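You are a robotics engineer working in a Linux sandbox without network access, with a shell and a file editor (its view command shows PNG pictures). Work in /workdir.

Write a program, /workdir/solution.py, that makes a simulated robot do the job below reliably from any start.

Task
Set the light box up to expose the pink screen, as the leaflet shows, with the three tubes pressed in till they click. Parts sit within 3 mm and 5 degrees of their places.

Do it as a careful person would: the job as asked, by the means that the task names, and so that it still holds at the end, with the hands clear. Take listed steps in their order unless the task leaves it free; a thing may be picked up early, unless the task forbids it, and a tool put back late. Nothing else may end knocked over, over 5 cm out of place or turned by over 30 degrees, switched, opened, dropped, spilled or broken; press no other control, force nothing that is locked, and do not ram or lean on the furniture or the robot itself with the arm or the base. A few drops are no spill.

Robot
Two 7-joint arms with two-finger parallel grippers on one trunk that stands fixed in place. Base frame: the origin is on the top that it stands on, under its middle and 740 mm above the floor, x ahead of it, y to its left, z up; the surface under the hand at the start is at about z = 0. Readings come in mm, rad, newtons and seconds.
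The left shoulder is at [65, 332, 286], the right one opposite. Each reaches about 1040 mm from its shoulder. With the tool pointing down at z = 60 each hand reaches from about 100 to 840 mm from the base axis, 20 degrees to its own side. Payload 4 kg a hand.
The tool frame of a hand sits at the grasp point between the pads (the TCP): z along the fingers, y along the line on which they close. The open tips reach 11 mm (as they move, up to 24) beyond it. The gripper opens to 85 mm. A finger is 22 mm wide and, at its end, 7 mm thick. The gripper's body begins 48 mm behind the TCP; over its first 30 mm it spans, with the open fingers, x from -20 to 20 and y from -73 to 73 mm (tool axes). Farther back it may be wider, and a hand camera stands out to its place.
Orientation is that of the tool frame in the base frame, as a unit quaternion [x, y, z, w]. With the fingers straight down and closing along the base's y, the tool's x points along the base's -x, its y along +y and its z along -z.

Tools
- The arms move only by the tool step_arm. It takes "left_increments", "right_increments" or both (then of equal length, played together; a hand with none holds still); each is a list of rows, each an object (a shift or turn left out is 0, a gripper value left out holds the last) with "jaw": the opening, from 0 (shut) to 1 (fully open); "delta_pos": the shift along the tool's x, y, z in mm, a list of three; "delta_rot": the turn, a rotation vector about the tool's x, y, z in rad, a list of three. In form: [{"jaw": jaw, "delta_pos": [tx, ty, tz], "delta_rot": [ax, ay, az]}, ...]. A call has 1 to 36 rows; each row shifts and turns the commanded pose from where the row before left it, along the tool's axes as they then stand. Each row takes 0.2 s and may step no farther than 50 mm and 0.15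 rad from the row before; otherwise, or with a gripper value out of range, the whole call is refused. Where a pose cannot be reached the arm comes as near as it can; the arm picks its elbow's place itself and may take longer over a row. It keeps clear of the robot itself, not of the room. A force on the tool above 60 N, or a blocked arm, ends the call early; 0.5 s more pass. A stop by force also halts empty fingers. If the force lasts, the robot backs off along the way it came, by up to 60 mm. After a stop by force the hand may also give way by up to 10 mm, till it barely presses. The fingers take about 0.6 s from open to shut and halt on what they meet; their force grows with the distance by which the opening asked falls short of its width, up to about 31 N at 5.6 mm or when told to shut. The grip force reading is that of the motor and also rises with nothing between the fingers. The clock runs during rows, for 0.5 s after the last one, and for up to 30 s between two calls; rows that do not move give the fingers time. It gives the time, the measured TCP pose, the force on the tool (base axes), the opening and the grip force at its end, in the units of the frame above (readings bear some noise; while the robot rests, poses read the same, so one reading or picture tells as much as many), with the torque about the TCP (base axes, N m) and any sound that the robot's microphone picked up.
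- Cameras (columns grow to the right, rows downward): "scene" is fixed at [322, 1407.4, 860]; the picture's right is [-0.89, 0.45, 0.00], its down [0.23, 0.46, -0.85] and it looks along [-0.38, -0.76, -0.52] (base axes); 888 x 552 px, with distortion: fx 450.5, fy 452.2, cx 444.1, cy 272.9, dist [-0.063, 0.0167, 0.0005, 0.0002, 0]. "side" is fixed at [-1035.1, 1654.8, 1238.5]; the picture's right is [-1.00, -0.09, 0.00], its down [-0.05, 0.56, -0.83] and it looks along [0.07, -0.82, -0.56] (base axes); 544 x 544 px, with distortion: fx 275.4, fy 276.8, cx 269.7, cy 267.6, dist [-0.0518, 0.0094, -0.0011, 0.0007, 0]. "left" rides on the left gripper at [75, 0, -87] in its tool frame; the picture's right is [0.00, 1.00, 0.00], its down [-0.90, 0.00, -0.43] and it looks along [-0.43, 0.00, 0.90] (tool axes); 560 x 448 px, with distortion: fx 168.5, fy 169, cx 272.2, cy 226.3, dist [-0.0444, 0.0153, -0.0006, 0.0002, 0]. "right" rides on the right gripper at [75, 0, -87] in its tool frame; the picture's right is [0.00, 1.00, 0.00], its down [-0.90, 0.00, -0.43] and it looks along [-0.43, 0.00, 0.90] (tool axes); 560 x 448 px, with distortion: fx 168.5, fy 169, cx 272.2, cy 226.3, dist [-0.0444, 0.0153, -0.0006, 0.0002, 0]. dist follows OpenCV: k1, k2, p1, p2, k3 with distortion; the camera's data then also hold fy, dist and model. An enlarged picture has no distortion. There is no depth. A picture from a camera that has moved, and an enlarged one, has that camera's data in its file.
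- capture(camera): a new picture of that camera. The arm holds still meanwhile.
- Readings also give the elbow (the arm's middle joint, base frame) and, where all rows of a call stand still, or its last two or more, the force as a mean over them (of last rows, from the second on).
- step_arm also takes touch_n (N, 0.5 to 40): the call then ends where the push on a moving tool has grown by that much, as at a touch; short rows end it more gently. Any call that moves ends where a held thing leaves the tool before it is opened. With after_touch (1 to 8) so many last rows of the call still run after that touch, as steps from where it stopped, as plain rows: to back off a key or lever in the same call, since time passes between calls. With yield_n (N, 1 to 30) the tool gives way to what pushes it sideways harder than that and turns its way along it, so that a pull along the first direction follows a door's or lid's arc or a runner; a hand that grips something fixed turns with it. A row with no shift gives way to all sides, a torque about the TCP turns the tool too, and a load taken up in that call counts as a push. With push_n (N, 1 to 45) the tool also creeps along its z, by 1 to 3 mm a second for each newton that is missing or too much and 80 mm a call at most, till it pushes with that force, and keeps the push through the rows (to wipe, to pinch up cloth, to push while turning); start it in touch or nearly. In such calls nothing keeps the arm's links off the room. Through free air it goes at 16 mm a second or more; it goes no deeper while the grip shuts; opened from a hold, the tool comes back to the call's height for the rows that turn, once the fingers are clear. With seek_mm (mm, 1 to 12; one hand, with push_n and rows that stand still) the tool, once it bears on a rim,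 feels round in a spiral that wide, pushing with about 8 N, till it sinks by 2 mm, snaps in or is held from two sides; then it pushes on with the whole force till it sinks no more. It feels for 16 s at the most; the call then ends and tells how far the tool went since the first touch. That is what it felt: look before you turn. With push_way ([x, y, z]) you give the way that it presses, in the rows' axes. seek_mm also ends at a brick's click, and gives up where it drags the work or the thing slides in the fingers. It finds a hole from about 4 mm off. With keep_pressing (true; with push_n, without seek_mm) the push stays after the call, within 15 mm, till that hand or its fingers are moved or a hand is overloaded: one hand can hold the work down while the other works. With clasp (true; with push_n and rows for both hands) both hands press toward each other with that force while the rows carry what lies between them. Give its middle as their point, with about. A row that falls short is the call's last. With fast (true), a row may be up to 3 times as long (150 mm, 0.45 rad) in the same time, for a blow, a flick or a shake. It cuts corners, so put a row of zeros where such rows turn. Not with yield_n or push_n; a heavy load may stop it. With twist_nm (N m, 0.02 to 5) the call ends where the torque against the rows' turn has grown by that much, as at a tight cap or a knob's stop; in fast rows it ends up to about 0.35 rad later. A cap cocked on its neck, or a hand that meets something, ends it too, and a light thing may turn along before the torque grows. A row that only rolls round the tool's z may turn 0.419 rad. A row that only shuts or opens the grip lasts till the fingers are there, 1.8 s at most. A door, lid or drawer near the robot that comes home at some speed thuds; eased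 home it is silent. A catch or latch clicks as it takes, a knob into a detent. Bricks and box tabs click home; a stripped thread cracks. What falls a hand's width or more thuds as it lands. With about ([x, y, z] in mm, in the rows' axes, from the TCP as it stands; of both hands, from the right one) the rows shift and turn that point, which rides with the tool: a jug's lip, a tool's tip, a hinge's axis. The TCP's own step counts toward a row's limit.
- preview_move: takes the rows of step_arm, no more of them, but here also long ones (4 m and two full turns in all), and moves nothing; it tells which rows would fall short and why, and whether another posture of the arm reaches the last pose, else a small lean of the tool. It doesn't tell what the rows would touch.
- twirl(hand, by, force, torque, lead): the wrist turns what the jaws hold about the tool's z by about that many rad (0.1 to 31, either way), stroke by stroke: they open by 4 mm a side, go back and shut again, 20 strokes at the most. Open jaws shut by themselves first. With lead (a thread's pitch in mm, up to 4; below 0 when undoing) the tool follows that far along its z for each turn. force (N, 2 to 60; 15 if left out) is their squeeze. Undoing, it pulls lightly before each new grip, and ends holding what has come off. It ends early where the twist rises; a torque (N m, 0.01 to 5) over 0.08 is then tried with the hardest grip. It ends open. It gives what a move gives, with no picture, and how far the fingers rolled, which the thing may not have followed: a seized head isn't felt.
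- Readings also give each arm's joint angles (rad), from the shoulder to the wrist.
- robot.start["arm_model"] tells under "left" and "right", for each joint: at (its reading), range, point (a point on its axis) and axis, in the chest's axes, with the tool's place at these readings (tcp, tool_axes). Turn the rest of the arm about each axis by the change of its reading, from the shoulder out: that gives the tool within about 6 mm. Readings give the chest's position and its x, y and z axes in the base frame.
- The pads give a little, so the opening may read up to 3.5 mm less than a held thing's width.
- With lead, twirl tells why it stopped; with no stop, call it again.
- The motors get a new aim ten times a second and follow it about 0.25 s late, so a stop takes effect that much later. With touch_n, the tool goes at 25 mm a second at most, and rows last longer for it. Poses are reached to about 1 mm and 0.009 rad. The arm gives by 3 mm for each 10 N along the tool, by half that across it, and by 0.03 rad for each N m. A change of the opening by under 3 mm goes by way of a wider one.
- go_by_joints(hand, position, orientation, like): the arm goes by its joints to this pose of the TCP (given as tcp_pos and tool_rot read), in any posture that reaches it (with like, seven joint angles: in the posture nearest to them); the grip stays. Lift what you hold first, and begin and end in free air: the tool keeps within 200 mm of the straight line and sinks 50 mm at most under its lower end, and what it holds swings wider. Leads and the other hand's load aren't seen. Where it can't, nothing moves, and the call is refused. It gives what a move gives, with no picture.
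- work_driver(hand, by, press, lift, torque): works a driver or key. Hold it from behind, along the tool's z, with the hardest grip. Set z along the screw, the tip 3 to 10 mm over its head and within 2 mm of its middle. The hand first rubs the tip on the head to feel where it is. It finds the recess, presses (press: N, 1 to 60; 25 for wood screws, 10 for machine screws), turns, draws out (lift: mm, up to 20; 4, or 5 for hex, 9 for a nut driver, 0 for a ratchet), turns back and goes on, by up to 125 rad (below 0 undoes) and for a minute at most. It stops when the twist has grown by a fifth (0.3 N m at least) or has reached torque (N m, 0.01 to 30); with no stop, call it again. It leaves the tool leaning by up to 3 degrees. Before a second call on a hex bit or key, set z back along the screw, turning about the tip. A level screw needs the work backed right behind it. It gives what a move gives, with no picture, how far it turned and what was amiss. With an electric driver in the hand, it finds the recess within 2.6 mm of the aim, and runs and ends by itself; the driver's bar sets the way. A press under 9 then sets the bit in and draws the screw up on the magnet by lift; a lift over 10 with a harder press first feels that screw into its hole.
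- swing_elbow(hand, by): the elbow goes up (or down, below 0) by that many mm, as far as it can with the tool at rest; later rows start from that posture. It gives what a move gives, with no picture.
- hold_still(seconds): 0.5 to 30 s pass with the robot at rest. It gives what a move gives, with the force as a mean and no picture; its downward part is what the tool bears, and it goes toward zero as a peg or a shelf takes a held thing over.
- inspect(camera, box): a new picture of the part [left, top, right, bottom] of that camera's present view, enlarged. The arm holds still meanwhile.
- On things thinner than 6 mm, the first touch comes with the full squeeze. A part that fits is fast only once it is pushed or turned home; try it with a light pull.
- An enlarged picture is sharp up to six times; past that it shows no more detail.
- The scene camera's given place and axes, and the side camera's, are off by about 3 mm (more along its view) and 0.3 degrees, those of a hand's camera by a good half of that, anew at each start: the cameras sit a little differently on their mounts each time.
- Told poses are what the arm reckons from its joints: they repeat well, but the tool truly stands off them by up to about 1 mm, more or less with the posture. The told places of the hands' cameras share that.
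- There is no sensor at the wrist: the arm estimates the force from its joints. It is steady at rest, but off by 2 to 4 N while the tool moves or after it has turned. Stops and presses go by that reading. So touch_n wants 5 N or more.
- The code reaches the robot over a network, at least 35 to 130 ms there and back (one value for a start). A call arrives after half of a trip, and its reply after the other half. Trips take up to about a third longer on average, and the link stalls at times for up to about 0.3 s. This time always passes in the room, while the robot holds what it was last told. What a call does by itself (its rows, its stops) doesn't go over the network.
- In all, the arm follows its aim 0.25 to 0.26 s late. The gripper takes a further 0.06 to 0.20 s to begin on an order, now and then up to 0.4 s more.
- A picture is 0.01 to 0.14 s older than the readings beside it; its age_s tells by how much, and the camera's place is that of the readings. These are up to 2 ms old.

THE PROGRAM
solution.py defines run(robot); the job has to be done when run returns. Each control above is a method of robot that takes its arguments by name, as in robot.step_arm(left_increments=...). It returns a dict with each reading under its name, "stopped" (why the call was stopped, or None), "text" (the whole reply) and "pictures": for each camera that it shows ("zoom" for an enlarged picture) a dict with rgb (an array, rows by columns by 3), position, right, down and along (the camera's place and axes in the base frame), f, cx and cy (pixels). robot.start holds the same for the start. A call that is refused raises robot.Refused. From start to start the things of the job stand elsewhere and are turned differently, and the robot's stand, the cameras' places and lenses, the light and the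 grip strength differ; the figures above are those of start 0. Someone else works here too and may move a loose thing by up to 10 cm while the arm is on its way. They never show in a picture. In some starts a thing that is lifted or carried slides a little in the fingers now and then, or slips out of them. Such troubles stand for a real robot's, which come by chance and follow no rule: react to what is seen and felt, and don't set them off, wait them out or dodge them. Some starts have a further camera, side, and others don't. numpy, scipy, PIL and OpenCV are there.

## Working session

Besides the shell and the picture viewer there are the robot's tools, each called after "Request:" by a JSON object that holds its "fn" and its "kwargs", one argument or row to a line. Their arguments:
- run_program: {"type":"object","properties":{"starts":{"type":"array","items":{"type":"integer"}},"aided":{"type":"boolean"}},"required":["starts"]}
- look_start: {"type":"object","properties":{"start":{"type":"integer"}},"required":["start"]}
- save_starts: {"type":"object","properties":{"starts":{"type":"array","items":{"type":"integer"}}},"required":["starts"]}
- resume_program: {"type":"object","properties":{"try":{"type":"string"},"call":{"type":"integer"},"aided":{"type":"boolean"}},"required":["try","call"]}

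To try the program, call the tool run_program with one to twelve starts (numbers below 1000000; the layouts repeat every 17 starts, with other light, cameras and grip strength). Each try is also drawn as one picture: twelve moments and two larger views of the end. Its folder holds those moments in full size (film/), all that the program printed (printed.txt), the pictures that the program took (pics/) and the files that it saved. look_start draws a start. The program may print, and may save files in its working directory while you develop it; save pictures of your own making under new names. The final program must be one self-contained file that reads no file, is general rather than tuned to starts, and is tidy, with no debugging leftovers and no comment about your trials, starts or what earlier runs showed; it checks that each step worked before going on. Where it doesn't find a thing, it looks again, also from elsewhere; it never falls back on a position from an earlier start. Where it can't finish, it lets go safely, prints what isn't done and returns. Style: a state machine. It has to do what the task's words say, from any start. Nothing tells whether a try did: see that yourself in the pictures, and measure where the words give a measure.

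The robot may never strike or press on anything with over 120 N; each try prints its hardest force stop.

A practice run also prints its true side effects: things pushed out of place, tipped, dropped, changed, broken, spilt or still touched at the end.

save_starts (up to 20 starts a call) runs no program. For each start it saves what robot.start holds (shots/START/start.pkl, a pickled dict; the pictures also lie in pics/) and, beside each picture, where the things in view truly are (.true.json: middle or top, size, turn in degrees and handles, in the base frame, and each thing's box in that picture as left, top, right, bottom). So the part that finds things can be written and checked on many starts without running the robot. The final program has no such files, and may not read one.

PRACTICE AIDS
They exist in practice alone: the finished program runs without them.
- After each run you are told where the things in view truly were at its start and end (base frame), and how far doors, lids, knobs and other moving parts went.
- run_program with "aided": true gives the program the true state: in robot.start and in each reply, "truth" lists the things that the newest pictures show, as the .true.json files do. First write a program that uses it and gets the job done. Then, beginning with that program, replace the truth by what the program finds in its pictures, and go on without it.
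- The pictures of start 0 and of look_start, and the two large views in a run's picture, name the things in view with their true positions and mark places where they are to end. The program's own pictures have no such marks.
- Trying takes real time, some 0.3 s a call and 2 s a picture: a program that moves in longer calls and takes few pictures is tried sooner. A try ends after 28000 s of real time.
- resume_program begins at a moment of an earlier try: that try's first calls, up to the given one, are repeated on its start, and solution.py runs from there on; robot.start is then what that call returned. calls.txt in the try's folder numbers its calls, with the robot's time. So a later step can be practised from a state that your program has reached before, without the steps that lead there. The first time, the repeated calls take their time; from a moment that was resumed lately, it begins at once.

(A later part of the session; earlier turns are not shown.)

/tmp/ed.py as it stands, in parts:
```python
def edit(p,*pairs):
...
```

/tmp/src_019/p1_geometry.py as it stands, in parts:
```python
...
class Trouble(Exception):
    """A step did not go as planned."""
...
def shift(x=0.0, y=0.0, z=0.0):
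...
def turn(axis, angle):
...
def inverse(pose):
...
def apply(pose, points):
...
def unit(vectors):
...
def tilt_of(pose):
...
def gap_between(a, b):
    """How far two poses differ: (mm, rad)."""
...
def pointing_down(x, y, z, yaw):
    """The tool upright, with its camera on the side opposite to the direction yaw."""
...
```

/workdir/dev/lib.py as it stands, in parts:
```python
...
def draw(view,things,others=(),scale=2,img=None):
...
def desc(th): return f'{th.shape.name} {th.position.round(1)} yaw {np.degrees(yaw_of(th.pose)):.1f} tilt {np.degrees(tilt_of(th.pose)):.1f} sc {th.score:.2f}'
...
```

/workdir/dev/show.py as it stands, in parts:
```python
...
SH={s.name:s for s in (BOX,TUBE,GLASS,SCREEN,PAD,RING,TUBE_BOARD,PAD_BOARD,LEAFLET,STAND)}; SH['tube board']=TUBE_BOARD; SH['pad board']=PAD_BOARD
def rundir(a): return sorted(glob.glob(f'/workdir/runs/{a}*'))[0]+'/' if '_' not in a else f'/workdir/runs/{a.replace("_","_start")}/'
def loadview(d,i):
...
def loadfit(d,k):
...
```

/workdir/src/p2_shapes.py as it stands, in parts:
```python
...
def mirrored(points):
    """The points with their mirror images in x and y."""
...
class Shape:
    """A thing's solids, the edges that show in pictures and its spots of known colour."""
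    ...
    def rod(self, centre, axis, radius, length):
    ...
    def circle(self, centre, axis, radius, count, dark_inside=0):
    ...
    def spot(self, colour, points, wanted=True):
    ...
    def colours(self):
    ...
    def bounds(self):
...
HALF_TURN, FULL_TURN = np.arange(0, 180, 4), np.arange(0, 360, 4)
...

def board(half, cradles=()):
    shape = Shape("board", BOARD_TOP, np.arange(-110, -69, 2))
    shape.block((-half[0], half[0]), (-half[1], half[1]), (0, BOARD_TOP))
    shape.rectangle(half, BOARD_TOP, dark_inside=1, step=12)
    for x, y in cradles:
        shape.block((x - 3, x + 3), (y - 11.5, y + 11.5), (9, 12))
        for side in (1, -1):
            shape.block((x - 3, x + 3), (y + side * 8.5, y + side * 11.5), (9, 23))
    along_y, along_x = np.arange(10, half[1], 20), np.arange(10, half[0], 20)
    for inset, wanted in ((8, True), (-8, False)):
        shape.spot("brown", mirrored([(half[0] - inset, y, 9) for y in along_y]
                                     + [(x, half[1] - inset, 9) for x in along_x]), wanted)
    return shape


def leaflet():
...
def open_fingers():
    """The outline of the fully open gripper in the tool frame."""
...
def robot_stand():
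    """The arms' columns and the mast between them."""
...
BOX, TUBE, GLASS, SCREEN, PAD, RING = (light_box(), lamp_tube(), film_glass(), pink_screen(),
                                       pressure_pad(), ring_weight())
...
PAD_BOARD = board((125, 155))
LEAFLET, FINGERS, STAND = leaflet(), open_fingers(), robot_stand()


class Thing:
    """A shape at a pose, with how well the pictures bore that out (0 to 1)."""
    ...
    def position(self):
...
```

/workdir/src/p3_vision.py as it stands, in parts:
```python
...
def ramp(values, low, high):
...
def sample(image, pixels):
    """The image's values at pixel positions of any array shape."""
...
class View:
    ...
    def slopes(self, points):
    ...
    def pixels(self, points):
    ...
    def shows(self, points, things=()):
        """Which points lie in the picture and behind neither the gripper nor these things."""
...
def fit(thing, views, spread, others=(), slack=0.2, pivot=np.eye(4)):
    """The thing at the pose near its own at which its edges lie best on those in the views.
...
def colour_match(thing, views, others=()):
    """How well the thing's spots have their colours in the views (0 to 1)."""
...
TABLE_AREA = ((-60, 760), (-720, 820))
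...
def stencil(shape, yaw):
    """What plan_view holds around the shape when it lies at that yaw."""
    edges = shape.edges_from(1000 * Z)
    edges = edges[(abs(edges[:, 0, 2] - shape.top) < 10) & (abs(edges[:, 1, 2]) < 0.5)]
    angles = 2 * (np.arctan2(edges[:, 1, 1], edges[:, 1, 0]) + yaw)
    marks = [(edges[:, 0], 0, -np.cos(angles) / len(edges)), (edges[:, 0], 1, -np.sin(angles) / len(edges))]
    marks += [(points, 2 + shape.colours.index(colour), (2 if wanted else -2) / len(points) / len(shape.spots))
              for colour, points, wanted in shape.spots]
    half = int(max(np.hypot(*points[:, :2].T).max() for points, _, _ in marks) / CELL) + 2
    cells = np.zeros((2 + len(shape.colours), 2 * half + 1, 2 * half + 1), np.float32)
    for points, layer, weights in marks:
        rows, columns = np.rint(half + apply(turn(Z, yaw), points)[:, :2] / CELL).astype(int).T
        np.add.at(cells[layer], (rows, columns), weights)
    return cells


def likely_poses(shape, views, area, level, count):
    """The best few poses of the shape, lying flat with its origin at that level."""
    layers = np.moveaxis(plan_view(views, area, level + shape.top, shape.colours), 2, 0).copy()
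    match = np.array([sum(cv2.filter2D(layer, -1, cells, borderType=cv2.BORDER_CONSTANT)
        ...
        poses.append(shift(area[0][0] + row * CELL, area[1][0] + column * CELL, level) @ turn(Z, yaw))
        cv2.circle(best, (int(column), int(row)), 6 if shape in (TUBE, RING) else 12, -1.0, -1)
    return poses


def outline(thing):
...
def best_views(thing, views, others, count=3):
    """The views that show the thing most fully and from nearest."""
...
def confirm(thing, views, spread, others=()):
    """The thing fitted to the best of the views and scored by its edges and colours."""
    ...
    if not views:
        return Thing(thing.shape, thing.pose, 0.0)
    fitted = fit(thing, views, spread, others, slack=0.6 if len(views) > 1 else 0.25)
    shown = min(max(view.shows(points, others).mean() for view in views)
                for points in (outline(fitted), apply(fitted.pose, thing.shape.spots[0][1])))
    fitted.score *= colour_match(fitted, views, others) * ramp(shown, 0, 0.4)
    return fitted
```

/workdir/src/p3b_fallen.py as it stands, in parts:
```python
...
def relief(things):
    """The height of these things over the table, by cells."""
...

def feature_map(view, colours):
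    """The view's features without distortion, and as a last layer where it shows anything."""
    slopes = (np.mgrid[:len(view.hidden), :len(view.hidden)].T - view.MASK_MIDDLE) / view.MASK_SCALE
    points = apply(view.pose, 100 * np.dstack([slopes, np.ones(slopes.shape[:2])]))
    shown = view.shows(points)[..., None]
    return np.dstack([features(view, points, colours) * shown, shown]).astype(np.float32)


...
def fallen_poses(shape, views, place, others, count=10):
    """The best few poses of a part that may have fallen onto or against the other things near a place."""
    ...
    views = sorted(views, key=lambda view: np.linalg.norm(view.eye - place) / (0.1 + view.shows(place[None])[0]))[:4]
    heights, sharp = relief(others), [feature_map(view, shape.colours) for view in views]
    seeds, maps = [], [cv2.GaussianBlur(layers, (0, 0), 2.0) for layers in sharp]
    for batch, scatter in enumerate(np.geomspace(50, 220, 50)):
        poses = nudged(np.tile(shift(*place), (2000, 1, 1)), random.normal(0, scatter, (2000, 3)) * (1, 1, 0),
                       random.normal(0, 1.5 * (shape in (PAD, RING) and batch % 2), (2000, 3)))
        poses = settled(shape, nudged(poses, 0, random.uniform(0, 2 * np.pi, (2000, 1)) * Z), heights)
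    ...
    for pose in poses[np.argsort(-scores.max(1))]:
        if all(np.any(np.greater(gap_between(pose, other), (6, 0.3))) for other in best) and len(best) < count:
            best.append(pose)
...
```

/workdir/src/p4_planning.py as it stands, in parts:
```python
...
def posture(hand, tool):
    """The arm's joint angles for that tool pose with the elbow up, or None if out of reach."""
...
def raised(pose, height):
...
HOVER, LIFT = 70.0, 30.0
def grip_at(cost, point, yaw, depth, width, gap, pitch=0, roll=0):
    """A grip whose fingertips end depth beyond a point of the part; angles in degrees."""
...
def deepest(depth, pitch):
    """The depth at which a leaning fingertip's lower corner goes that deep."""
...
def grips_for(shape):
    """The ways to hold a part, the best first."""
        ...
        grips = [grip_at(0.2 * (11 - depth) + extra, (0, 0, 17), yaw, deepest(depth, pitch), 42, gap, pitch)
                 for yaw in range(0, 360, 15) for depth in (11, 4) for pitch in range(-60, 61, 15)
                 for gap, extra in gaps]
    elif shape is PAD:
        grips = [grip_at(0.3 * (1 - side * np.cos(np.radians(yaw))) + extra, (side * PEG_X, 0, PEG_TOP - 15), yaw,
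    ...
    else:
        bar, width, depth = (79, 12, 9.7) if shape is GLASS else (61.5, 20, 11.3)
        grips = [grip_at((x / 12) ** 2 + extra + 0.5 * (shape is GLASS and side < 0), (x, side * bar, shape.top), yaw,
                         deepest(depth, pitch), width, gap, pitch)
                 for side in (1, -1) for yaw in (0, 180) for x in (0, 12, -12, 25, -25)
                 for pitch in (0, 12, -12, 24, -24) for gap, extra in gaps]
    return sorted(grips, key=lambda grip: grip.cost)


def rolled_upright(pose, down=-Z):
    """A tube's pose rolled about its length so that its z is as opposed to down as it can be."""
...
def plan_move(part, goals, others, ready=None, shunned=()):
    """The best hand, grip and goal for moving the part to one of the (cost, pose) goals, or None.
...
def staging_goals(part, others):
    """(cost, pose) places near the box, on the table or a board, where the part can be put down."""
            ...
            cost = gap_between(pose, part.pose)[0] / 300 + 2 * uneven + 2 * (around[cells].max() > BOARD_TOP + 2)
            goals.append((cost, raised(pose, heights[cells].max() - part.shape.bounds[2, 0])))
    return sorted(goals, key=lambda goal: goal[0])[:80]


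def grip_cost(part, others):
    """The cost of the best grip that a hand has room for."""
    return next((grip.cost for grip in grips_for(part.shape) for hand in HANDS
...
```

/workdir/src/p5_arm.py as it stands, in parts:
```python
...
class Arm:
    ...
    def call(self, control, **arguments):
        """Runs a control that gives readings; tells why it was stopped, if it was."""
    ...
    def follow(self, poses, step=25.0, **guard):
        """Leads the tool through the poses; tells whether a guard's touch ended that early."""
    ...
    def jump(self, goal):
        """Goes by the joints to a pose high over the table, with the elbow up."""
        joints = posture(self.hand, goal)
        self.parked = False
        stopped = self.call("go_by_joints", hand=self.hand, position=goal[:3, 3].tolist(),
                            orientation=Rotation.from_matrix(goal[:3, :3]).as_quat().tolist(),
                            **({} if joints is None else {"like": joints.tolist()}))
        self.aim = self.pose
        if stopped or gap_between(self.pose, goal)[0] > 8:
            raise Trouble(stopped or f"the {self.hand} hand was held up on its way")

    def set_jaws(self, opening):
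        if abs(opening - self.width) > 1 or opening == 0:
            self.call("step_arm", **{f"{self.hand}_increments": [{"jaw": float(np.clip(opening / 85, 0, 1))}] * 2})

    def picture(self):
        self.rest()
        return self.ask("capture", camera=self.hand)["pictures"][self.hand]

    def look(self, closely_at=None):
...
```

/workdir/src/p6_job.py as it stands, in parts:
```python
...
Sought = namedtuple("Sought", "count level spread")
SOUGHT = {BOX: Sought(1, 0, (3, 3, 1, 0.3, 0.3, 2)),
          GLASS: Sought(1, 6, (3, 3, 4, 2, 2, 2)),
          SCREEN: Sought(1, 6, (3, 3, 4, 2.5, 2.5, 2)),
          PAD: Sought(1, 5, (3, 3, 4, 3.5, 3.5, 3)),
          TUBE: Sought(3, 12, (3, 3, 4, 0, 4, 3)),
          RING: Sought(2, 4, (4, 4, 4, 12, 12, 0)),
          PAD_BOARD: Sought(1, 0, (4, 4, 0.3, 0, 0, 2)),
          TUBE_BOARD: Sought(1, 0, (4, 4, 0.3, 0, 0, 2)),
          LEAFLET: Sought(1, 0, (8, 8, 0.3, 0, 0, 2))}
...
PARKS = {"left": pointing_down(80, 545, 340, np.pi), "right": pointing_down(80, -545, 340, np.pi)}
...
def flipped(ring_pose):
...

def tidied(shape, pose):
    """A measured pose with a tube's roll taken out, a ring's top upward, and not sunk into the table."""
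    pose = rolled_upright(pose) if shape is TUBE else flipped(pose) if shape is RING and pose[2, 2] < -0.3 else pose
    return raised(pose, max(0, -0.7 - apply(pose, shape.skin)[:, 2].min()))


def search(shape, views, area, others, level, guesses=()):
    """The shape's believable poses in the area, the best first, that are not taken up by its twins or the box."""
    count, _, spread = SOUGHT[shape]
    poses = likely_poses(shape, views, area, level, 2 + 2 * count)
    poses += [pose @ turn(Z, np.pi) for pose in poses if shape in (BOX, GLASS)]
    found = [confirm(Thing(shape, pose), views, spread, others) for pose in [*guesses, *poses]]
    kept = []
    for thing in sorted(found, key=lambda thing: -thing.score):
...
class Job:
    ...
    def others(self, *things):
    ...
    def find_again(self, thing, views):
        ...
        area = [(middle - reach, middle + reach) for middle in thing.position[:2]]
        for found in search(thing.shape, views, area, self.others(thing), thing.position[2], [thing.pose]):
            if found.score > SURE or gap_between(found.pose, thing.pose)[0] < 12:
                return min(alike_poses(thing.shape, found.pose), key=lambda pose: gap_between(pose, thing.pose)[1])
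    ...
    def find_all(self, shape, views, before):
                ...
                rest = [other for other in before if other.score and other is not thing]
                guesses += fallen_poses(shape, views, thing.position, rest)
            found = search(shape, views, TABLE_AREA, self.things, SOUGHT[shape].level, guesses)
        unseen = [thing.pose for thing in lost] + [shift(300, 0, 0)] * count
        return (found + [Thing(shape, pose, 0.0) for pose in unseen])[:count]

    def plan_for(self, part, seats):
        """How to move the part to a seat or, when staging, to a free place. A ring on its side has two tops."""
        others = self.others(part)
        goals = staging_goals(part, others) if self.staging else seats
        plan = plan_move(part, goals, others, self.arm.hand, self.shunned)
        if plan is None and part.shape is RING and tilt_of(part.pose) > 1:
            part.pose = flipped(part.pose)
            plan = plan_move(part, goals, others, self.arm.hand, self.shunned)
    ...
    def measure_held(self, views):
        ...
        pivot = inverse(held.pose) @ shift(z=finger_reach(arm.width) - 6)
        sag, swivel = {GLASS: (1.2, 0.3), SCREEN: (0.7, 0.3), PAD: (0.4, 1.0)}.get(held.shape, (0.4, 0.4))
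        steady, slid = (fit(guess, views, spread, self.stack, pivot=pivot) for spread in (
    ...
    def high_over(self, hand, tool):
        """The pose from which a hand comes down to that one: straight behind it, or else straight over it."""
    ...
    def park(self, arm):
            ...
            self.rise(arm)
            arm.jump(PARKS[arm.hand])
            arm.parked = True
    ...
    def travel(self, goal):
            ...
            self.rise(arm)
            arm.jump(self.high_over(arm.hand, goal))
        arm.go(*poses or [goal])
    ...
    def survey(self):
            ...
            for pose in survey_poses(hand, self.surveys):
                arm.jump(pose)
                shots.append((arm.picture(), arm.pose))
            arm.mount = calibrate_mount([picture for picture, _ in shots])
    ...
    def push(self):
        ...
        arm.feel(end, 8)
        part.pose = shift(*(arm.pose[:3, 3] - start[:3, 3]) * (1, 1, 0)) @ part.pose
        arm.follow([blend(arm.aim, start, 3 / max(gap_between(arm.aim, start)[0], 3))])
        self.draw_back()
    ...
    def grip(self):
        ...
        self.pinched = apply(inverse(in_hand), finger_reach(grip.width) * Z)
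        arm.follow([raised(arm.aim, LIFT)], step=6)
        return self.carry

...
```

View /tmp/show.png

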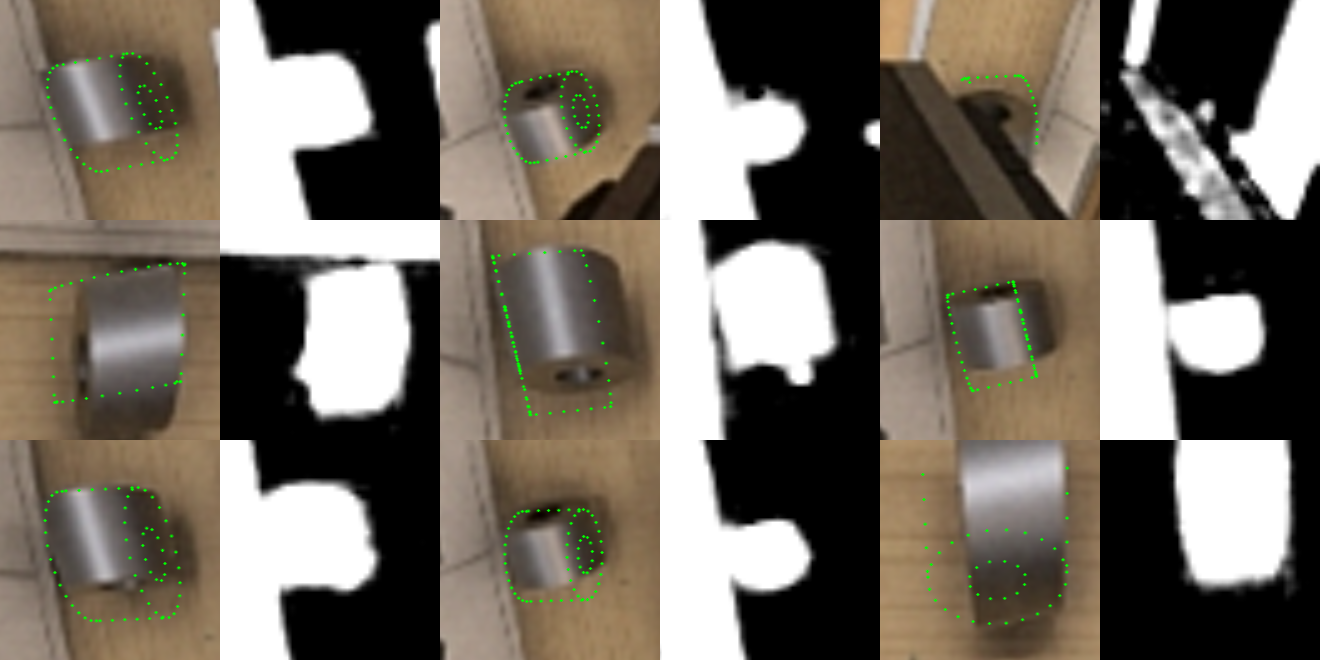

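```bash
cd /workdir; sed -n '237,290p' runs/020_start10/log.txt | grep -v " go_b " | grep -v -E "search#.*(light box|leaflet|board|glass|screen|pad|ring) v" | cut -c1-200 | head -42; cat dev/ed.py; python dev/show.py 020_10 v54 v55
```

```text
== recover tube cpu 141
  526.5 r step 4 [169.5, 223.8, 156.8] F[-0.7, -2.3, -0.7] w22.3 q3=0.1 q7=-1.6 e634 
  527.5 r step 2 [159.5, 214.1, 200.2] F[0.1, -1.3, -0.8] w22.3 q3=0.1 q7=-1.6 e651 
== survey tube cpu 141
  528.9 r step 3 [148.5, 203.7, 250.4] F[0.0, -4.0, -1.6] w22.3 q3=0.1 q7=-1.6 e666 
  530.5 r step 2J [149.0, 203.8, 250.3] F[-0.8, -3.7, 0.0] w85.2 q3=0.1 q7=-1.6 e666 
  555.2 l step 2J [79.9, 544.7, 339.5] F[-0.1, -0.7, 0.6] w84.9 q3=0.1 q7=1.5 e696 
   search#76 tube v56-63:  [268.2 310.8   9.8] yaw -0.8 tilt 1.1 sc 0.62
   BELIEF [([268.0, 311.0, 10.0], -1, 1, 0.62)]
== choose tube cpu 156
   plan tube [268.2 310.8   9.8] yaw -0.8 tilt 1.1 sc 0.62 right cost 5.7 at [-11.9   0.1  -0.4] lean 17 open 31  [316.4 165.7  29.7]
== approach tube cpu 157
  604.0 r step 2J [79.8, -544.9, 339.8] F[-0.6, -2.7, -0.3] w30.7 q3=0.1 q7=1.5 e696 
  614.3 r step 5 [225.4, 227.7, 134.8] F[0.1, -0.8, 0.1] w30.7 q3=0.0 q7=1.6 e622 
   search#80 tube v64-64:  [266.9 310.    9.7] yaw -0.3 tilt -0.1 sc 0.57
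  618.1 r step 6 [240.2, 297.2, 74.5] F[0.7, -1.5, 0.5] w30.7 q3=0.0 q7=1.6 e557 
   search#81 tube v65-66:  [269.8 310.3   9.2] yaw -1.2 tilt 1.5 sc 0.71
   search#82 tube v64-66:  [266.9 309.6   9.6] yaw -0.7 tilt -0.1 sc 0.66
== grip tube cpu 160
  621.8 r step 1 [243.3, 299.0, 63.6] F[0.6, 0.0, 0.2] w30.7 q3=-0.0 q7=1.6 e550 
  622.6 r step 1 [243.4, 298.8, 62.6] F[0.3, -1.1, -0.4] w30.7 q3=-0.0 q7=1.6 e549 
  625.4 r step 11 T6 [250.6, 304.9, 32.1] F[-0.1, 0.8, 1.7] w30.7 q3=-0.0 q7=1.6 e529 
  626.7 r step 2J [249.9, 304.9, 32.0] F[-0.1, -0.1, 1.3] w15.2 q3=-0.0 q7=1.6 e529 
  628.3 r step 5 [249.9, 305.2, 62.2] F[0.5, 0.2, -1.0] w15.2 q3=-0.0 q7=1.6 e544 
== carry tube cpu 160
   fit#83 held v[67] tube [266.6 309.7  39.4] yaw -0.0 tilt -0.1 sc 0.50 d [-0.1 -0.2 -0.3] [-0.  -0.   0.7]
   fit#84 held v[67] tube [269.6 310.5  36.5] yaw -0.4 tilt 1.5 sc 0.55 d [ 2.8  0.6 -3.1] [ 0.  -1.7  0.3]
  634.4 r step 19 [317.2, 185.1, 99.6] F[-0.5, -2.5, 0.0] w15.2 q3=0.3 q7=0.6 e532 
== align tube cpu 160
   fit#85 held v[68] tube [316.7 166.1  73.2] yaw -89.3 tilt 0.1 sc 0.60 d [-0.3 -0.1  0.7] [-0.  -0.3  0.6]
   fit#86 held v[68] tube [316.7 166.8  74.2] yaw -89.3 tilt -0.3 sc 0.63 d [-1.  -0.3  1.6] [-0.   0.1  0.7]
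   fit#87 align v[68] light box [360.6 165.   -0.4] yaw -89.9 tilt 0.1 sc 0.75 d [ 0.9  0.2 -0.1] [ 0.  -0.1  0. ]
  636.5 r step 1 [316.3, 183.7, 81.0] F[0.0, -2.0, -1.3] w15.2 q3=0.3 q7=0.6 e526 
   fit#88 held v[69, 70] tube [316.1 165.   55.4] yaw -89.6 tilt -0.1 sc 0.66 d [-0.3  0.   0.4] [0.  0.  0.1]
   fit#89 held v[69, 70] tube [316.1 165.2  55.6] yaw -89.6 tilt -0.2 sc 0.66 d [-0.5 -0.   0.6] [0.  0.2 0.1]
def edit(p,*pairs):
    s=open(p).read()
    for a,b in pairs:
        assert s.count(a)==1,(p,s.count(a),a[:70])
        s=s.replace(a,b)
    open(p,'w').write(s)
def between(p,a,b,new):
    s=open(p).read(); i=s.index(a); j=s.index(b,i) if b else len(s); open(p,'w').write(s[:i]+new+s[j:])
(560, 1400, 3)
```

View /tmp/show.png

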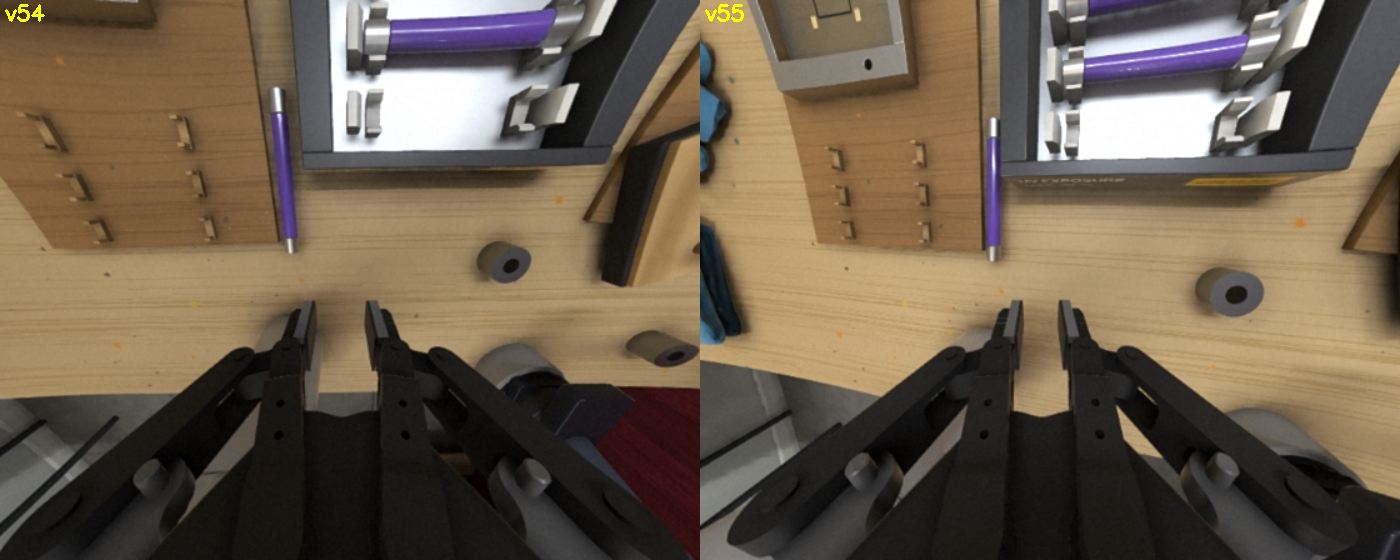

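```bash
cd /workdir; cat > /tmp/r2.py <<'E'
import sys; sys.path.insert(0,'/workdir/dev')
from show import *
d=rundir('020_10')
g,r,views,sp,ot=loadfit(d,70)
k=fit(g,views,sp,ot,slack=0.25); print(desc(g),desc(k),colour_match(k,views,ot))
print(views[0].shows(outline(k),ot).mean(), views[0].shows(apply(k.pose,TUBE.spots[0][1]),ot).mean())
for colour,points,wanted in TUBE.spots:
    p=apply(k.pose,points); sh=views[0].shows(p,[k,*ot]); print(colour,wanted,sh.mean(),sample(views[0].colours[colour],views[0].pixels(p[sh])).mean() if sh.any() else None)
print([desc(t) for t in ot])
cv2.imwrite('/tmp/show.png',draw(views[0],[k],ot,scale=4)[300:900,700:1200])
E
python /tmp/r2.py
```

```text
tube [267.9 310.5   8. ] yaw -1.0 tilt 0.6 sc 1.00 tube [268.4 315.8  10.1] yaw -2.0 tilt 2.8 sc 0.63 0.3826727271080017
0.984375 1.0
purple True 1.0 0.0
purple True 1.0 0.0
purple True 1.0 1.0
purple False 1.0 0.19932018
purple False 1.0 0.0
['stand [0. 0. 0.] yaw 0.0 tilt 0.0 sc 1.00', 'light box [360.3 166.1  -0.5] yaw -89.9 tilt 0.1 sc 1.00', 'tube [404.2 166.2  27.5] yaw -90.1 tilt 2.0 sc 1.00', 'tube [360.5 166.4  28. ] yaw 90.0 tilt 0.9 sc 1.00', 'leaflet [647.7 169.1   0. ] yaw -89.9 tilt 0.0 sc 1.00', 'film glass [497.8 479.9   8.5] yaw -178.8 tilt 0.6 sc 1.00', 'screen [ 441.5 -161.2    7. ] yaw 84.5 tilt 0.7 sc 1.00', 'pad [237.5 -86.4   7.4] yaw 19.1 tilt 1.7 sc 1.00', 'ring [  46.  -188.5   -0.4] yaw -0.0 tilt 0.7 sc 1.00', 'ring [179.   73.1  -0.5] yaw -0.0 tilt 0.6 sc 1.00', 'board [3.618e+02 4.537e+02 1.000e-01] yaw -90.1 tilt 0.0 sc 1.00', 'board [ 3.680e+02 -1.541e+02 -2.000e-01] yaw -95.6 tilt 0.0 sc 1.00']
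```

```bash
cd /workdir; cp -r src /tmp/src_020; cat > /tmp/e1.py <<'E'
import sys; sys.path.insert(0,'/workdir/dev')
from ed import *
edit('src/p2_shapes.py',
('''def board(half, cradles=()):''','''def lying_ring():
    """A ring on its side, with its frame like a tube's. Its flat faces then mirror the table."""
    shape = Shape("lying ring", 4, HALF_TURN)
    shape.rod((0, 0, 0), X, 21, 28)
    for side in (1, -1):
        shape.circle((side * 14, 0, 0), X, 21, 24)
        shape.circle((side * 14, 0, 0), X, 8.6, 12, dark_inside=1)
    for y, z in ((4, 21), (14, 16)):
        shape.spot("grey", mirrored([(x, y, z) for x in (3, 7, 11)]))
    shape.spot("grey", mirrored([(20, y, 18) for y in (3, 8, 13)]), wanted=False)
    shape.spot("grey", mirrored([(x, 30, 8) for x in (3, 7, 11)]), wanted=False)
    return shape


def board(half, cradles=()):'''),
('''LEAFLET, FINGERS, STAND = leaflet(), open_fingers(), robot_stand()
''','''LEAFLET, FINGERS, STAND, LYING_RING = leaflet(), open_fingers(), robot_stand(), lying_ring()
AS_RING = turn(Y, np.pi / 2) @ shift(z=-14)       # a ring's own frame in that of a lying ring
'''))
edit('src/p3_vision.py',
('''    fitted = fit(thing, views, spread, others, slack=0.6 if len(views) > 1 else 0.25)
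    shown = min(max(view.shows(points, others).mean() for view in views)
                for points in (outline(fitted), apply(fitted.pose, thing.shape.spots[0][1])))
    fitted.score *= colour_match(fitted, views, others) * ramp(shown, 0, 0.4)
    return fitted
''','''    fits = []
    for leeway in (1, 0.3):           # a wide fit may catch on a neighbour's edges, as the colours then show
        fitted = fit(thing, views, np.multiply(spread, leeway), others, slack=0.6 if len(views) > 1 else 0.25)
        shown = min(max(view.shows(points, others).mean() for view in views)
                    for points in (outline(fitted), apply(fitted.pose, thing.shape.spots[0][1])))
        match = colour_match(fitted, views, others)
        fits.append(Thing(thing.shape, fitted.pose, fitted.score * match * ramp(shown, 0, 0.4)))
        if match > 0.8:
            break
    return max(fits, key=lambda fitted: fitted.score)
'''),
('''6 if shape in (TUBE, RING) else 12''','''6 if shape in (TUBE, RING, LYING_RING) else 12'''))
edit('src/p3b_fallen.py',
('''(shape in (PAD, RING) and batch % 2)''','''(shape is PAD and batch % 2)'''))
edit('src/p4_planning.py',
('''                 for yaw in range(0, 360, 15) for depth in (11, 4) for pitch in range(-60, 61, 15)
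                 for gap, extra in gaps]
''','''                 for yaw in range(0, 360, 15) for depth in (11, 4) for pitch in range(-45, 46, 15) for gap, extra in gaps]
        grips += [grip_at(extra + 8 - (pitch / 16) ** 2 + abs(abs(pitch) - 70) / 20, (0, 0, 14), yaw, 10, 42, gap, pitch)
                  for yaw in (0, 180, 15, 195, -15, 165) for pitch in (60, -60, 75, -75, 90, -90) for gap, extra in gaps]
'''),
('''    else:
        bar, width, depth = (79, 12, 9.7) if shape is GLASS else (61.5, 20, 11.3)
        grips = [grip_at((x / 12) ** 2 + extra + 0.5 * (shape is GLASS and side < 0), (x, side * bar, shape.top), yaw,
                         deepest(depth, pitch), width, gap, pitch)
                 for side in (1, -1) for yaw in (0, 180) for x in (0, 12, -12, 25, -25)
                 for pitch in (0, 12, -12, 24, -24) for gap, extra in gaps]
''','''    else:
        bar, width, depth, cost = (79, 12, 10.4, 12) if shape is GLASS else (61.5, 20, 11.3, 0)
        grips = [grip_at(cost + (x / 12) ** 2 + extra, (x, side * bar, shape.top), yaw, deepest(depth, pitch), width, gap, pitch)
                 for side in (1, -1) for yaw in (0, 180) for x in (0, 12, -12, 25, -25)
                 for pitch in (0, 12, -12, 24, -24) for gap, extra in gaps]
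    if shape is GLASS:                # its weight can lever a bar out of a weak grip; across a corner it cannot
        grips += [grip_at(extra + 0.5 * (y < 0) + abs(pitch) / 5, (x * 104.8, y * 74.5, shape.top), yaw - x * y * 55,
                          deepest(10.2, pitch), 36.8, gap, pitch)
                  for x in (1, -1) for y in (1, -1) for yaw in (0, 180) for pitch in (0, 10, -10) for gap, extra in gaps]
'''),
('''            goals.append((cost, raised(pose, heights[cells].max() - part.shape.bounds[2, 0])))
    return sorted(goals, key=lambda goal: goal[0])[:80]
''','''            goals.append((cost, raised(pose, heights[cells].max() - part.shape.bounds[2, 0])))
    goals = sorted(goals, key=lambda goal: goal[0])[:80]
    if part.shape is RING:            # set down on its edge, it tips onto its face
        goals += [(cost + 1, raised(pose, 12) @ turn(Y, tilt)) for cost, pose in goals for tilt in (0.6, -0.6)]
    return goals
'''))
edit('src/p5_arm.py',
('''        joints = posture(self.hand, goal)
        self.parked = False
        stopped = self.call("go_by_joints", hand=self.hand, position=goal[:3, 3].tolist(),
                            orientation=Rotation.from_matrix(goal[:3, :3]).as_quat().tolist(),
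                            **({} if joints is None else {"like": joints.tolist()}))
        self.aim = self.pose
        if stopped or gap_between(self.pose, goal)[0] > 8:
            raise Trouble(stopped or f"the {self.hand} hand was held up on its way")
''','''        joints = posture(self.hand, goal)
        self.parked = False
        stopped = self.call("go_by_joints", hand=self.hand, position=goal[:3, 3].tolist(),
                            orientation=Rotation.from_matrix(goal[:3, :3]).as_quat().tolist(),
                            **({} if joints is None else {"like": joints.tolist()}))
        self.aim = self.pose
        if stopped or gap_between(self.pose, goal)[0] > 8:
            raise Trouble(stopped or f"the {self.hand} hand was held up on its way")

    def fly(self, goal):
        """Jumps to goal, by way of the open room before the shoulder if the direct way fails."""
        try:
            self.jump(goal)
        except Trouble:
            self.jump(pointing_down(370, 200 if self.hand == "left" else -200, 330, np.pi))
            self.jump(goal)
'''))
edit('src/p6_job.py',
('''            arm.jump(PARKS[arm.hand])''','''            arm.fly(PARKS[arm.hand])'''),
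('''            arm.jump(self.high_over(arm.hand, goal))''','''            arm.fly(self.high_over(arm.hand, goal))'''),
('''                arm.jump(pose)
''','''                arm.fly(pose)
'''),
('''          RING: Sought(2, 4, (4, 4, 4, 12, 12, 0)),
''','''          RING: Sought(2, 4, (4, 4, 4, 12, 12, 0)),
          LYING_RING: Sought(1, 24, (4, 4, 4, 0, 6, 12)),
'''),
('''def tidied(shape, pose):
    """A measured pose with a tube's roll taken out, a ring's top upward, and not sunk into the table."""
    pose = rolled_upright(pose) if shape is TUBE else flipped(pose) if shape is RING and pose[2, 2] < -0.3 else pose
    return raised(pose, max(0, -0.7 - apply(pose, shape.skin)[:, 2].min()))
''','''def on_its_side(shape, pose):
    return shape is RING and abs(pose[2, 2]) < 0.55


def tidied(shape, pose):
    """A measured pose with a tube's roll taken out, a ring's top upward, and not sunk into the table."""
    if shape is TUBE:
        pose = rolled_upright(pose)
    elif shape is RING and pose[2, 2] < -0.55:
        pose = flipped(pose)
    return raised(pose, max(0, -0.7 - apply(pose, shape.skin)[:, 2].min()))


def sighting(shape, pose, views, others):
    """What the views make of the guess that a thing of that shape lies at that pose."""
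    if on_its_side(shape, pose):
        seen = sighting(LYING_RING, rolled_upright(pose @ inverse(AS_RING)), views, others)
        return Thing(RING, rolled_upright(seen.pose) @ AS_RING, seen.score)
    return confirm(Thing(shape, pose), views, SOUGHT[shape].spread, others)
'''),
('''    count, _, spread = SOUGHT[shape]
    poses = likely_poses(shape, views, area, level, 2 + 2 * count)
    poses += [pose @ turn(Z, np.pi) for pose in poses if shape in (BOX, GLASS)]
    found = [confirm(Thing(shape, pose), views, spread, others) for pose in [*guesses, *poses]]
''','''    poses = likely_poses(shape, views, area, level, 2 + 2 * SOUGHT[shape].count)
    if shape in (BOX, GLASS):
        poses += [pose @ turn(Z, np.pi) for pose in poses]
    elif shape is RING:
        poses += [pose @ AS_RING for pose in likely_poses(LYING_RING, views, area, SOUGHT[LYING_RING].level, 5)]
    found = [sighting(shape, pose, views, others) for pose in [*guesses, *poses]]
'''),
('''                guesses += fallen_poses(shape, views, thing.position, rest)
''','''                guesses += fallen_poses(shape, views, thing.position, rest)
                if shape is RING:
                    guesses += [pose @ AS_RING for pose in fallen_poses(LYING_RING, views, thing.position, rest)]
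'''),
('''        others = self.others(part)
        goals = staging_goals(part, others) if self.staging else seats
        plan = plan_move(part, goals, others, self.arm.hand, self.shunned)
        if plan is None and part.shape is RING and tilt_of(part.pose) > 1:
''','''        others, lying = self.others(part), on_its_side(part.shape, part.pose)
        goals = staging_goals(part, others) if self.staging else [] if lying else seats
        plan = plan_move(part, goals, others, self.arm.hand, self.shunned)
        if plan is None and lying:
'''),
('''        sag, swivel = {GLASS: (1.2, 0.3),''','''        sag, swivel = {GLASS: (1.8, 0.6),'''),
('''        part.pose = shift(*(arm.pose[:3, 3] - start[:3, 3]) * (1, 1, 0)) @ part.pose
''','''        way = (arm.pose[:3, 3] - start[:3, 3]) * (1, 1, 0)
        part.pose = shift(*unit(way) * max(0, np.linalg.norm(way) - 10)) @ part.pose
'''),
('''        arm.follow([raised(arm.aim, LIFT)], step=6)
        return self.carry''','''        arm.follow([raised(arm.aim, LIFT + 10 * (part.shape is GLASS))], step=6)
        return self.carry'''))
E
python /tmp/e1.py; cat > /tmp/r3.py <<'E'
import sys; sys.path.insert(0,'/workdir/dev')
from show import *
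np.set_printoptions(suppress=True,precision=1)
def dd(t): return f'{apply(t.pose,RING.middle)} ax {t.pose[:3,2]} {t.score:.2f}'
d=rundir('020_12')
W,_=pickle.load(open(d+'world02.pkl','rb')); things=[Thing(SH[n],p,s) for n,p,s,_ in W]; others=[t for t in things if t.shape is not RING]
for v0 in (81,89,97):
    views=[loadview(d,i) for i in range(v0,v0+8)]
    t0=time.time(); R=search(RING,views,TABLE_AREA,others,4); print('flat',[dd(t) for t in R],round(time.time()-t0))
    G=[p@AS_RING for p in fallen_poses(LYING_RING,views,np.array([468,-45,120.]),others)]+fallen_poses(RING,views,np.array([468,-45,120.]),others)
    print('  fallen',[dd(t) for t in sorted((sighting(RING,g,views,others) for g in G),key=lambda t:-t.score)[:4]],round(time.time()-t0))
d=rundir('020_10'); g,r,views,sp,ot=loadfit(d,70); print(desc(confirm(g,views,sp,ot)))
g=[x for x in grips_for(GLASS)][:9]; print([(x.cost,x.pose[:3,3],x.pose[:3,1]) for x in g])
E
python /tmp/r3.py
```

```text
flat ['[ 212.1 -262.2   22.2] ax [-0.  0.  1.] 0.79'] 2
  fallen ['[ 212.2 -262.1   22.6] ax [-0. -0.  1.] 0.80', '[ 212.2 -262.1   22.5] ax [-0.  0.  1.] 0.80', '[ 212.  -262.    22.4] ax [ 0. -0.  1.] 0.79', '[ 212.  -262.    22.5] ax [ 0. -0.  1.] 0.79'] 18
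flat ['[ 211.4 -262.5   22.5] ax [-0.  0.  1.] 0.75'] 2
  fallen ['[ 211.6 -262.4   22.7] ax [-0.  0.  1.] 0.75', '[ 211.5 -262.5   22.5] ax [-0.  0.  1.] 0.75', '[ 211.5 -262.4   22.7] ax [-0.  0.  1.] 0.75', '[ 211.4 -262.5   22.4] ax [0. 0. 1.] 0.75'] 17
flat ['[ 212.1 -262.6   22.8] ax [-0. -0.  1.] 0.77', '[ 36.8 748.1  20.8] ax [ 0.  1. -0.] 0.26'] 2
  fallen ['[ 212.1 -262.7   22.8] ax [0. 0. 1.] 0.77', '[ 212.1 -262.6   23. ] ax [-0.  0.  1.] 0.77', '[ 212.1 -262.6   23. ] ax [0. 0. 1.] 0.77', '[ 212.1 -262.7   22.9] ax [0. 0. 1.] 0.77'] 16
tube [268.2 310.7   7.8] yaw -1.1 tilt 0.0 sc 0.50
[(0.0, array([104.8,  74.5,  28.6]), array([0.8, 0.6, 0. ])), (0.0, array([104.8,  74.5,  28.6]), array([-0.8, -0.6,  0. ])), (0.0, array([-104.8,   74.5,   28.6]), array([-0.8,  0.6,  0. ])), (0.0, array([-104.8,   74.5,   28.6]), array([ 0.8, -0.6,  0. ])), (0.5, array([104.8, -74.5,  28.6]), array([-0.8,  0.6,  0. ])), (0.5, array([104.8, -74.5,  28.6]), array([ 0.8, -0.6,  0. ])), (0.5, array([-104.8,  -74.5,   28.6]), array([0.8, 0.6, 0. ])), (0.5, array([-104.8,  -74.5,   28.6]), array([-0.8, -0.6,  0. ])), (1.0, array([104.8,  74.5,  28.6]), array([0.8, 0.6, 0. ]))]
```

```bash
cd /workdir; cat > /tmp/r1.py <<'E'
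import sys; sys.path.insert(0,'/workdir/dev')
from show import *
np.set_printoptions(suppress=True,precision=2)
d=rundir('020_12')
W,_=pickle.load(open(d+'world02.pkl','rb')); things=[Thing(SH[n],p,s) for n,p,s,_ in W]; others=[t for t in things if t.shape is not RING]
true=shift(516,-130,21)@turn(Z,np.radians(95))
ims=[]
for v0 in (81,89,97):
    views=[loadview(d,i) for i in range(v0,v0+8)]
    k=confirm(Thing(LYING_RING,true),views,SOUGHT[LYING_RING].spread,others); bv=best_views(k,views,others)
    print(desc(k),'edge',fit(k,bv,(1,1,1,1,1,0),others,slack=0.6).score,'col',colour_match(k,bv,others),[p[:2,3] for p in likely_poses(LYING_RING,views,TABLE_AREA,24,8)])
    row=[]
    for v in bv:
        c=v.pixels(k.position[None])[0].astype(int); s=5
        sl=(slice(max(c[1]-22,0)*s,(max(c[1]-22,0)+44)*s),slice(max(c[0]-22,0)*s,(max(c[0]-22,0)+44)*s))
        g=cv2.resize((v.colours['grey']*255).astype(np.uint8),None,fx=s,fy=s)[sl]
        row+=[draw(v,[k],others,scale=s)[sl],np.dstack([g]*3)]
    ims.append(np.hstack([cv2.resize(r,(220,220)) for r in row]))
cv2.imwrite('/tmp/show.png',np.vstack(ims))
E
python /tmp/r1.py
```

```text
lying ring [ 515.9 -129.6   19.3] yaw 98.9 tilt 1.2 sc 0.49 edge 0.6485410228559156 col 0.7631545066833496 [array([ 42.5, 745. ]), array([ 50. , 697.5]), array([ 40., 660.]), array([ 210., -260.]), array([ 550. , -182.5]), array([ 550., -165.]), array([ 510. , -127.5]), array([   0. , -707.5])]
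lying ring [ 517.1 -130.    18.2] yaw 98.1 tilt 0.4 sc 0.54 edge 0.6319392781413143 col 0.8478783965110779 [array([ 35., 755.]), array([ 37.5, 680. ]), array([ 207.5, -262.5]), array([ 515., -130.]), array([ 37.5, 710. ]), array([   0. , -707.5]), array([ -35. , -377.5]), array([-35. , 472.5])]
lying ring [ 517.2 -130.4   20.1] yaw 95.7 tilt 0.6 sc 0.50 edge 0.5748454980228411 col 0.8757478594779968 [array([ 37.5, 750. ]), array([ 40., 665.]), array([ 207.5, -265. ]), array([ 42.5, 707.5]), array([-37.5, 617.5]), array([ 517.5, -132.5]), array([   0. , -707.5]), array([-40. , 687.5])]
```

View /tmp/show.png

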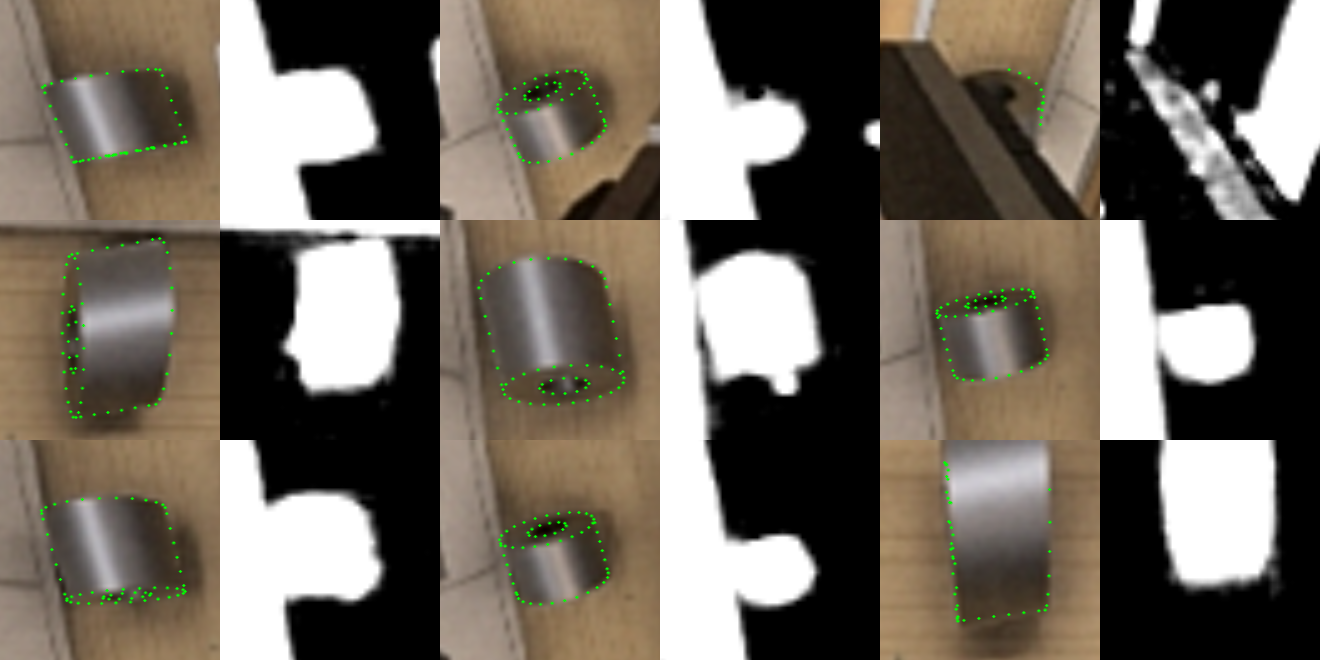

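```bash
cd /workdir; cat > /tmp/e2.py <<'E'
import sys; sys.path.insert(0,'/workdir/dev')
from ed import *
edit('src/p2_shapes.py',('Shape("lying ring", 4, HALF_TURN)','Shape("lying ring", 10, HALF_TURN)'))
edit('src/p3_vision.py',('shape.top) < 10)','shape.top) < 11.5)'))
edit('src/p3b_fallen.py',
('''def feature_map(view, colours):
    """The view's features without distortion, and as a last layer where it shows anything."""
''','''def feature_map(view, colours, ignored):
    """The view's features without distortion, and as a last layer where it shows more than the ignored things."""
'''),
('''    shown = view.shows(points)[..., None]
''','''    shown = view.shows(points).astype(np.uint8)[..., None]
    for thing in ignored:
        cells = view.MASK_MIDDLE + view.MASK_SCALE * view.slopes(apply(thing.pose, thing.shape.skin))
        cv2.fillConvexPoly(shown, cv2.convexHull(cells.astype(np.int32)), 0)
'''),
('''    heights, sharp = relief(others), [feature_map(view, shape.colours) for view in views]
''','''    twins = [thing for thing in others if thing.shape is (RING if shape is LYING_RING else shape)]
    heights, sharp = relief(others), [feature_map(view, shape.colours, twins) for view in views]
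'''),
('''        if all(np.any(np.greater(gap_between(pose, other), (6, 0.3))) for other in best) and len(best) < count:''',
'''        if all(gap_between(pose, other)[0] > 6 for other in best) and len(best) < count:'''))
edit('src/p6_job.py',
('''    if shape in (BOX, GLASS):
        poses += [pose @ turn(Z, np.pi) for pose in poses]
    elif shape is RING:
        poses += [pose @ AS_RING for pose in likely_poses(LYING_RING, views, area, SOUGHT[LYING_RING].level, 5)]
    found = [sighting(shape, pose, views, others) for pose in [*guesses, *poses]]
''','''    poses += guesses
    if shape in (BOX, GLASS):
        poses += [pose @ turn(Z, np.pi) for pose in poses]
    found = [sighting(shape, pose, views, others) for pose in poses]
'''),
('''                if shape is RING:
                    guesses += [pose @ AS_RING for pose in fallen_poses(LYING_RING, views, thing.position, rest)]
''','''                if shape is RING:
                    lying = fallen_poses(LYING_RING, views, thing.position, rest)
                    lying += likely_poses(LYING_RING, views, TABLE_AREA, SOUGHT[LYING_RING].level, 20)
                    guesses += [pose @ AS_RING for pose in lying]
'''),
('''        for found in search(thing.shape, views, area, self.others(thing), thing.position[2], [thing.pose]):
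''','''        guesses = [thing.pose]
        if on_its_side(thing.shape, thing.pose):
            guesses += [pose @ AS_RING for pose in likely_poses(LYING_RING, views, area, thing.position[2], 5)]
        for found in search(thing.shape, views, area, self.others(thing), thing.position[2], guesses):
'''))
E
python /tmp/e2.py; cat > /tmp/r3.py <<'E'
import sys; sys.path.insert(0,'/workdir/dev')
from show import *
np.set_printoptions(suppress=True,precision=1)
def dd(t): return f'{apply(t.pose,RING.middle)} ax {t.pose[:3,2]} {t.score:.2f}'
d=rundir('020_12')
W,_=pickle.load(open(d+'world02.pkl','rb')); things=[Thing(SH[n],p,s) for n,p,s,_ in W]; others=[t for t in things if t.shape is not RING or t.score>0.5]
for v0 in (81,89,97):
    views=[loadview(d,i) for i in range(v0,v0+8)]
    t0=time.time(); 
    for nm,G in (('flat',[p@AS_RING for p in likely_poses(LYING_RING,views,TABLE_AREA,24,20)]),('lying',[p@AS_RING for p in fallen_poses(LYING_RING,views,np.array([468,-45,120.]),others)]),('up',fallen_poses(RING,views,np.array([468,-45,120.]),others))):
        S=[sighting(RING,g,views,others) for g in G]
        print(nm,[f'#{i} '+dd(S[i]) for i in np.argsort([-t.score for t in S])[:3]],round(time.time()-t0))
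E
python /tmp/r3.py
```

```text
flat ['#2 [ 209.7 -261.5   19.9] ax [-1.   0.1 -0.2] 0.35', '#0 [ 49.  736.3  21.2] ax [ 1.  -0.  -0.1] 0.26', '#1 [ 53.3 667.2  19.9] ax [ 1.  -0.1 -0. ] 0.24'] 16
lying ['#5 [293.7 -28.8 107.4] ax [-1.   0.  -0.1] 0.27', '#3 [293.2 -35.3 111.6] ax [-1. -0. -0.] 0.26', '#0 [291.5 -23.2 113. ] ax [ 1.   0.  -0.1] 0.25'] 17
up ['#2 [573.1 -65.5  70.4] ax [-0.8  0.3 -0.5] 0.28', '#1 [ 53.  -14.1  86.9] ax [ 0.8 -0.1 -0.6] 0.28', '#0 [575.3 -64.2  68.3] ax [-0.8  0.3 -0.5] 0.26'] 18
flat ['#2 [ 214.4 -259.4   27.6] ax [ 0.7  0.8 -0. ] 0.37', '#19 [562.8 169.8  21. ] ax [-1.  -0.  -0.2] 0.26', '#3 [ 515.8 -129.5   23.5] ax [-1.   0.2  0. ] 0.21'] 16
lying ['#0 [427.  -34.7  98.4] ax [ 1. -0. -0.] 0.30', '#4 [427.  -31.5 100.4] ax [ 1. -0. -0.] 0.29', '#9 [428.8 -12.1  98.7] ax [1.  0.  0.1] 0.29'] 16
up ['#4 [578.8 -67.3  65.2] ax [-0.8  0.3 -0.4] 0.18', '#2 [580.4 -66.7  62.8] ax [-0.9  0.3 -0.4] 0.17', '#6 [576.  -68.6  70.1] ax [-0.9  0.3 -0.4] 0.17'] 17
flat ['#2 [ 209.9 -261.8   21.1] ax [-1.   0.1 -0.1] 0.36', '#0 [ 40.6 740.1  24. ] ax [ 0.  1. -0.] 0.26', '#3 [ 505.2 -129.3   19.1] ax [1.  0.2 0.2] 0.25'] 15
lying ['#2 [296.2   7.8  87.6] ax [ 1.   0.  -0.1] 0.31', '#1 [297.2   3.   94. ] ax [ 1.   0.  -0.1] 0.30', '#5 [295.3  13.6  89.1] ax [-1.  -0.   0.2] 0.30'] 16
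up ['#0 [589.8 -58.4  54.6] ax [-0.7  0.3 -0.6] 0.31', '#7 [578.4 -80.9  59.5] ax [-0.8  0.1 -0.6] 0.23', '#2 [573.1 -60.9  69.8] ax [-0.7  0.3 -0.6] 0.20'] 17
```

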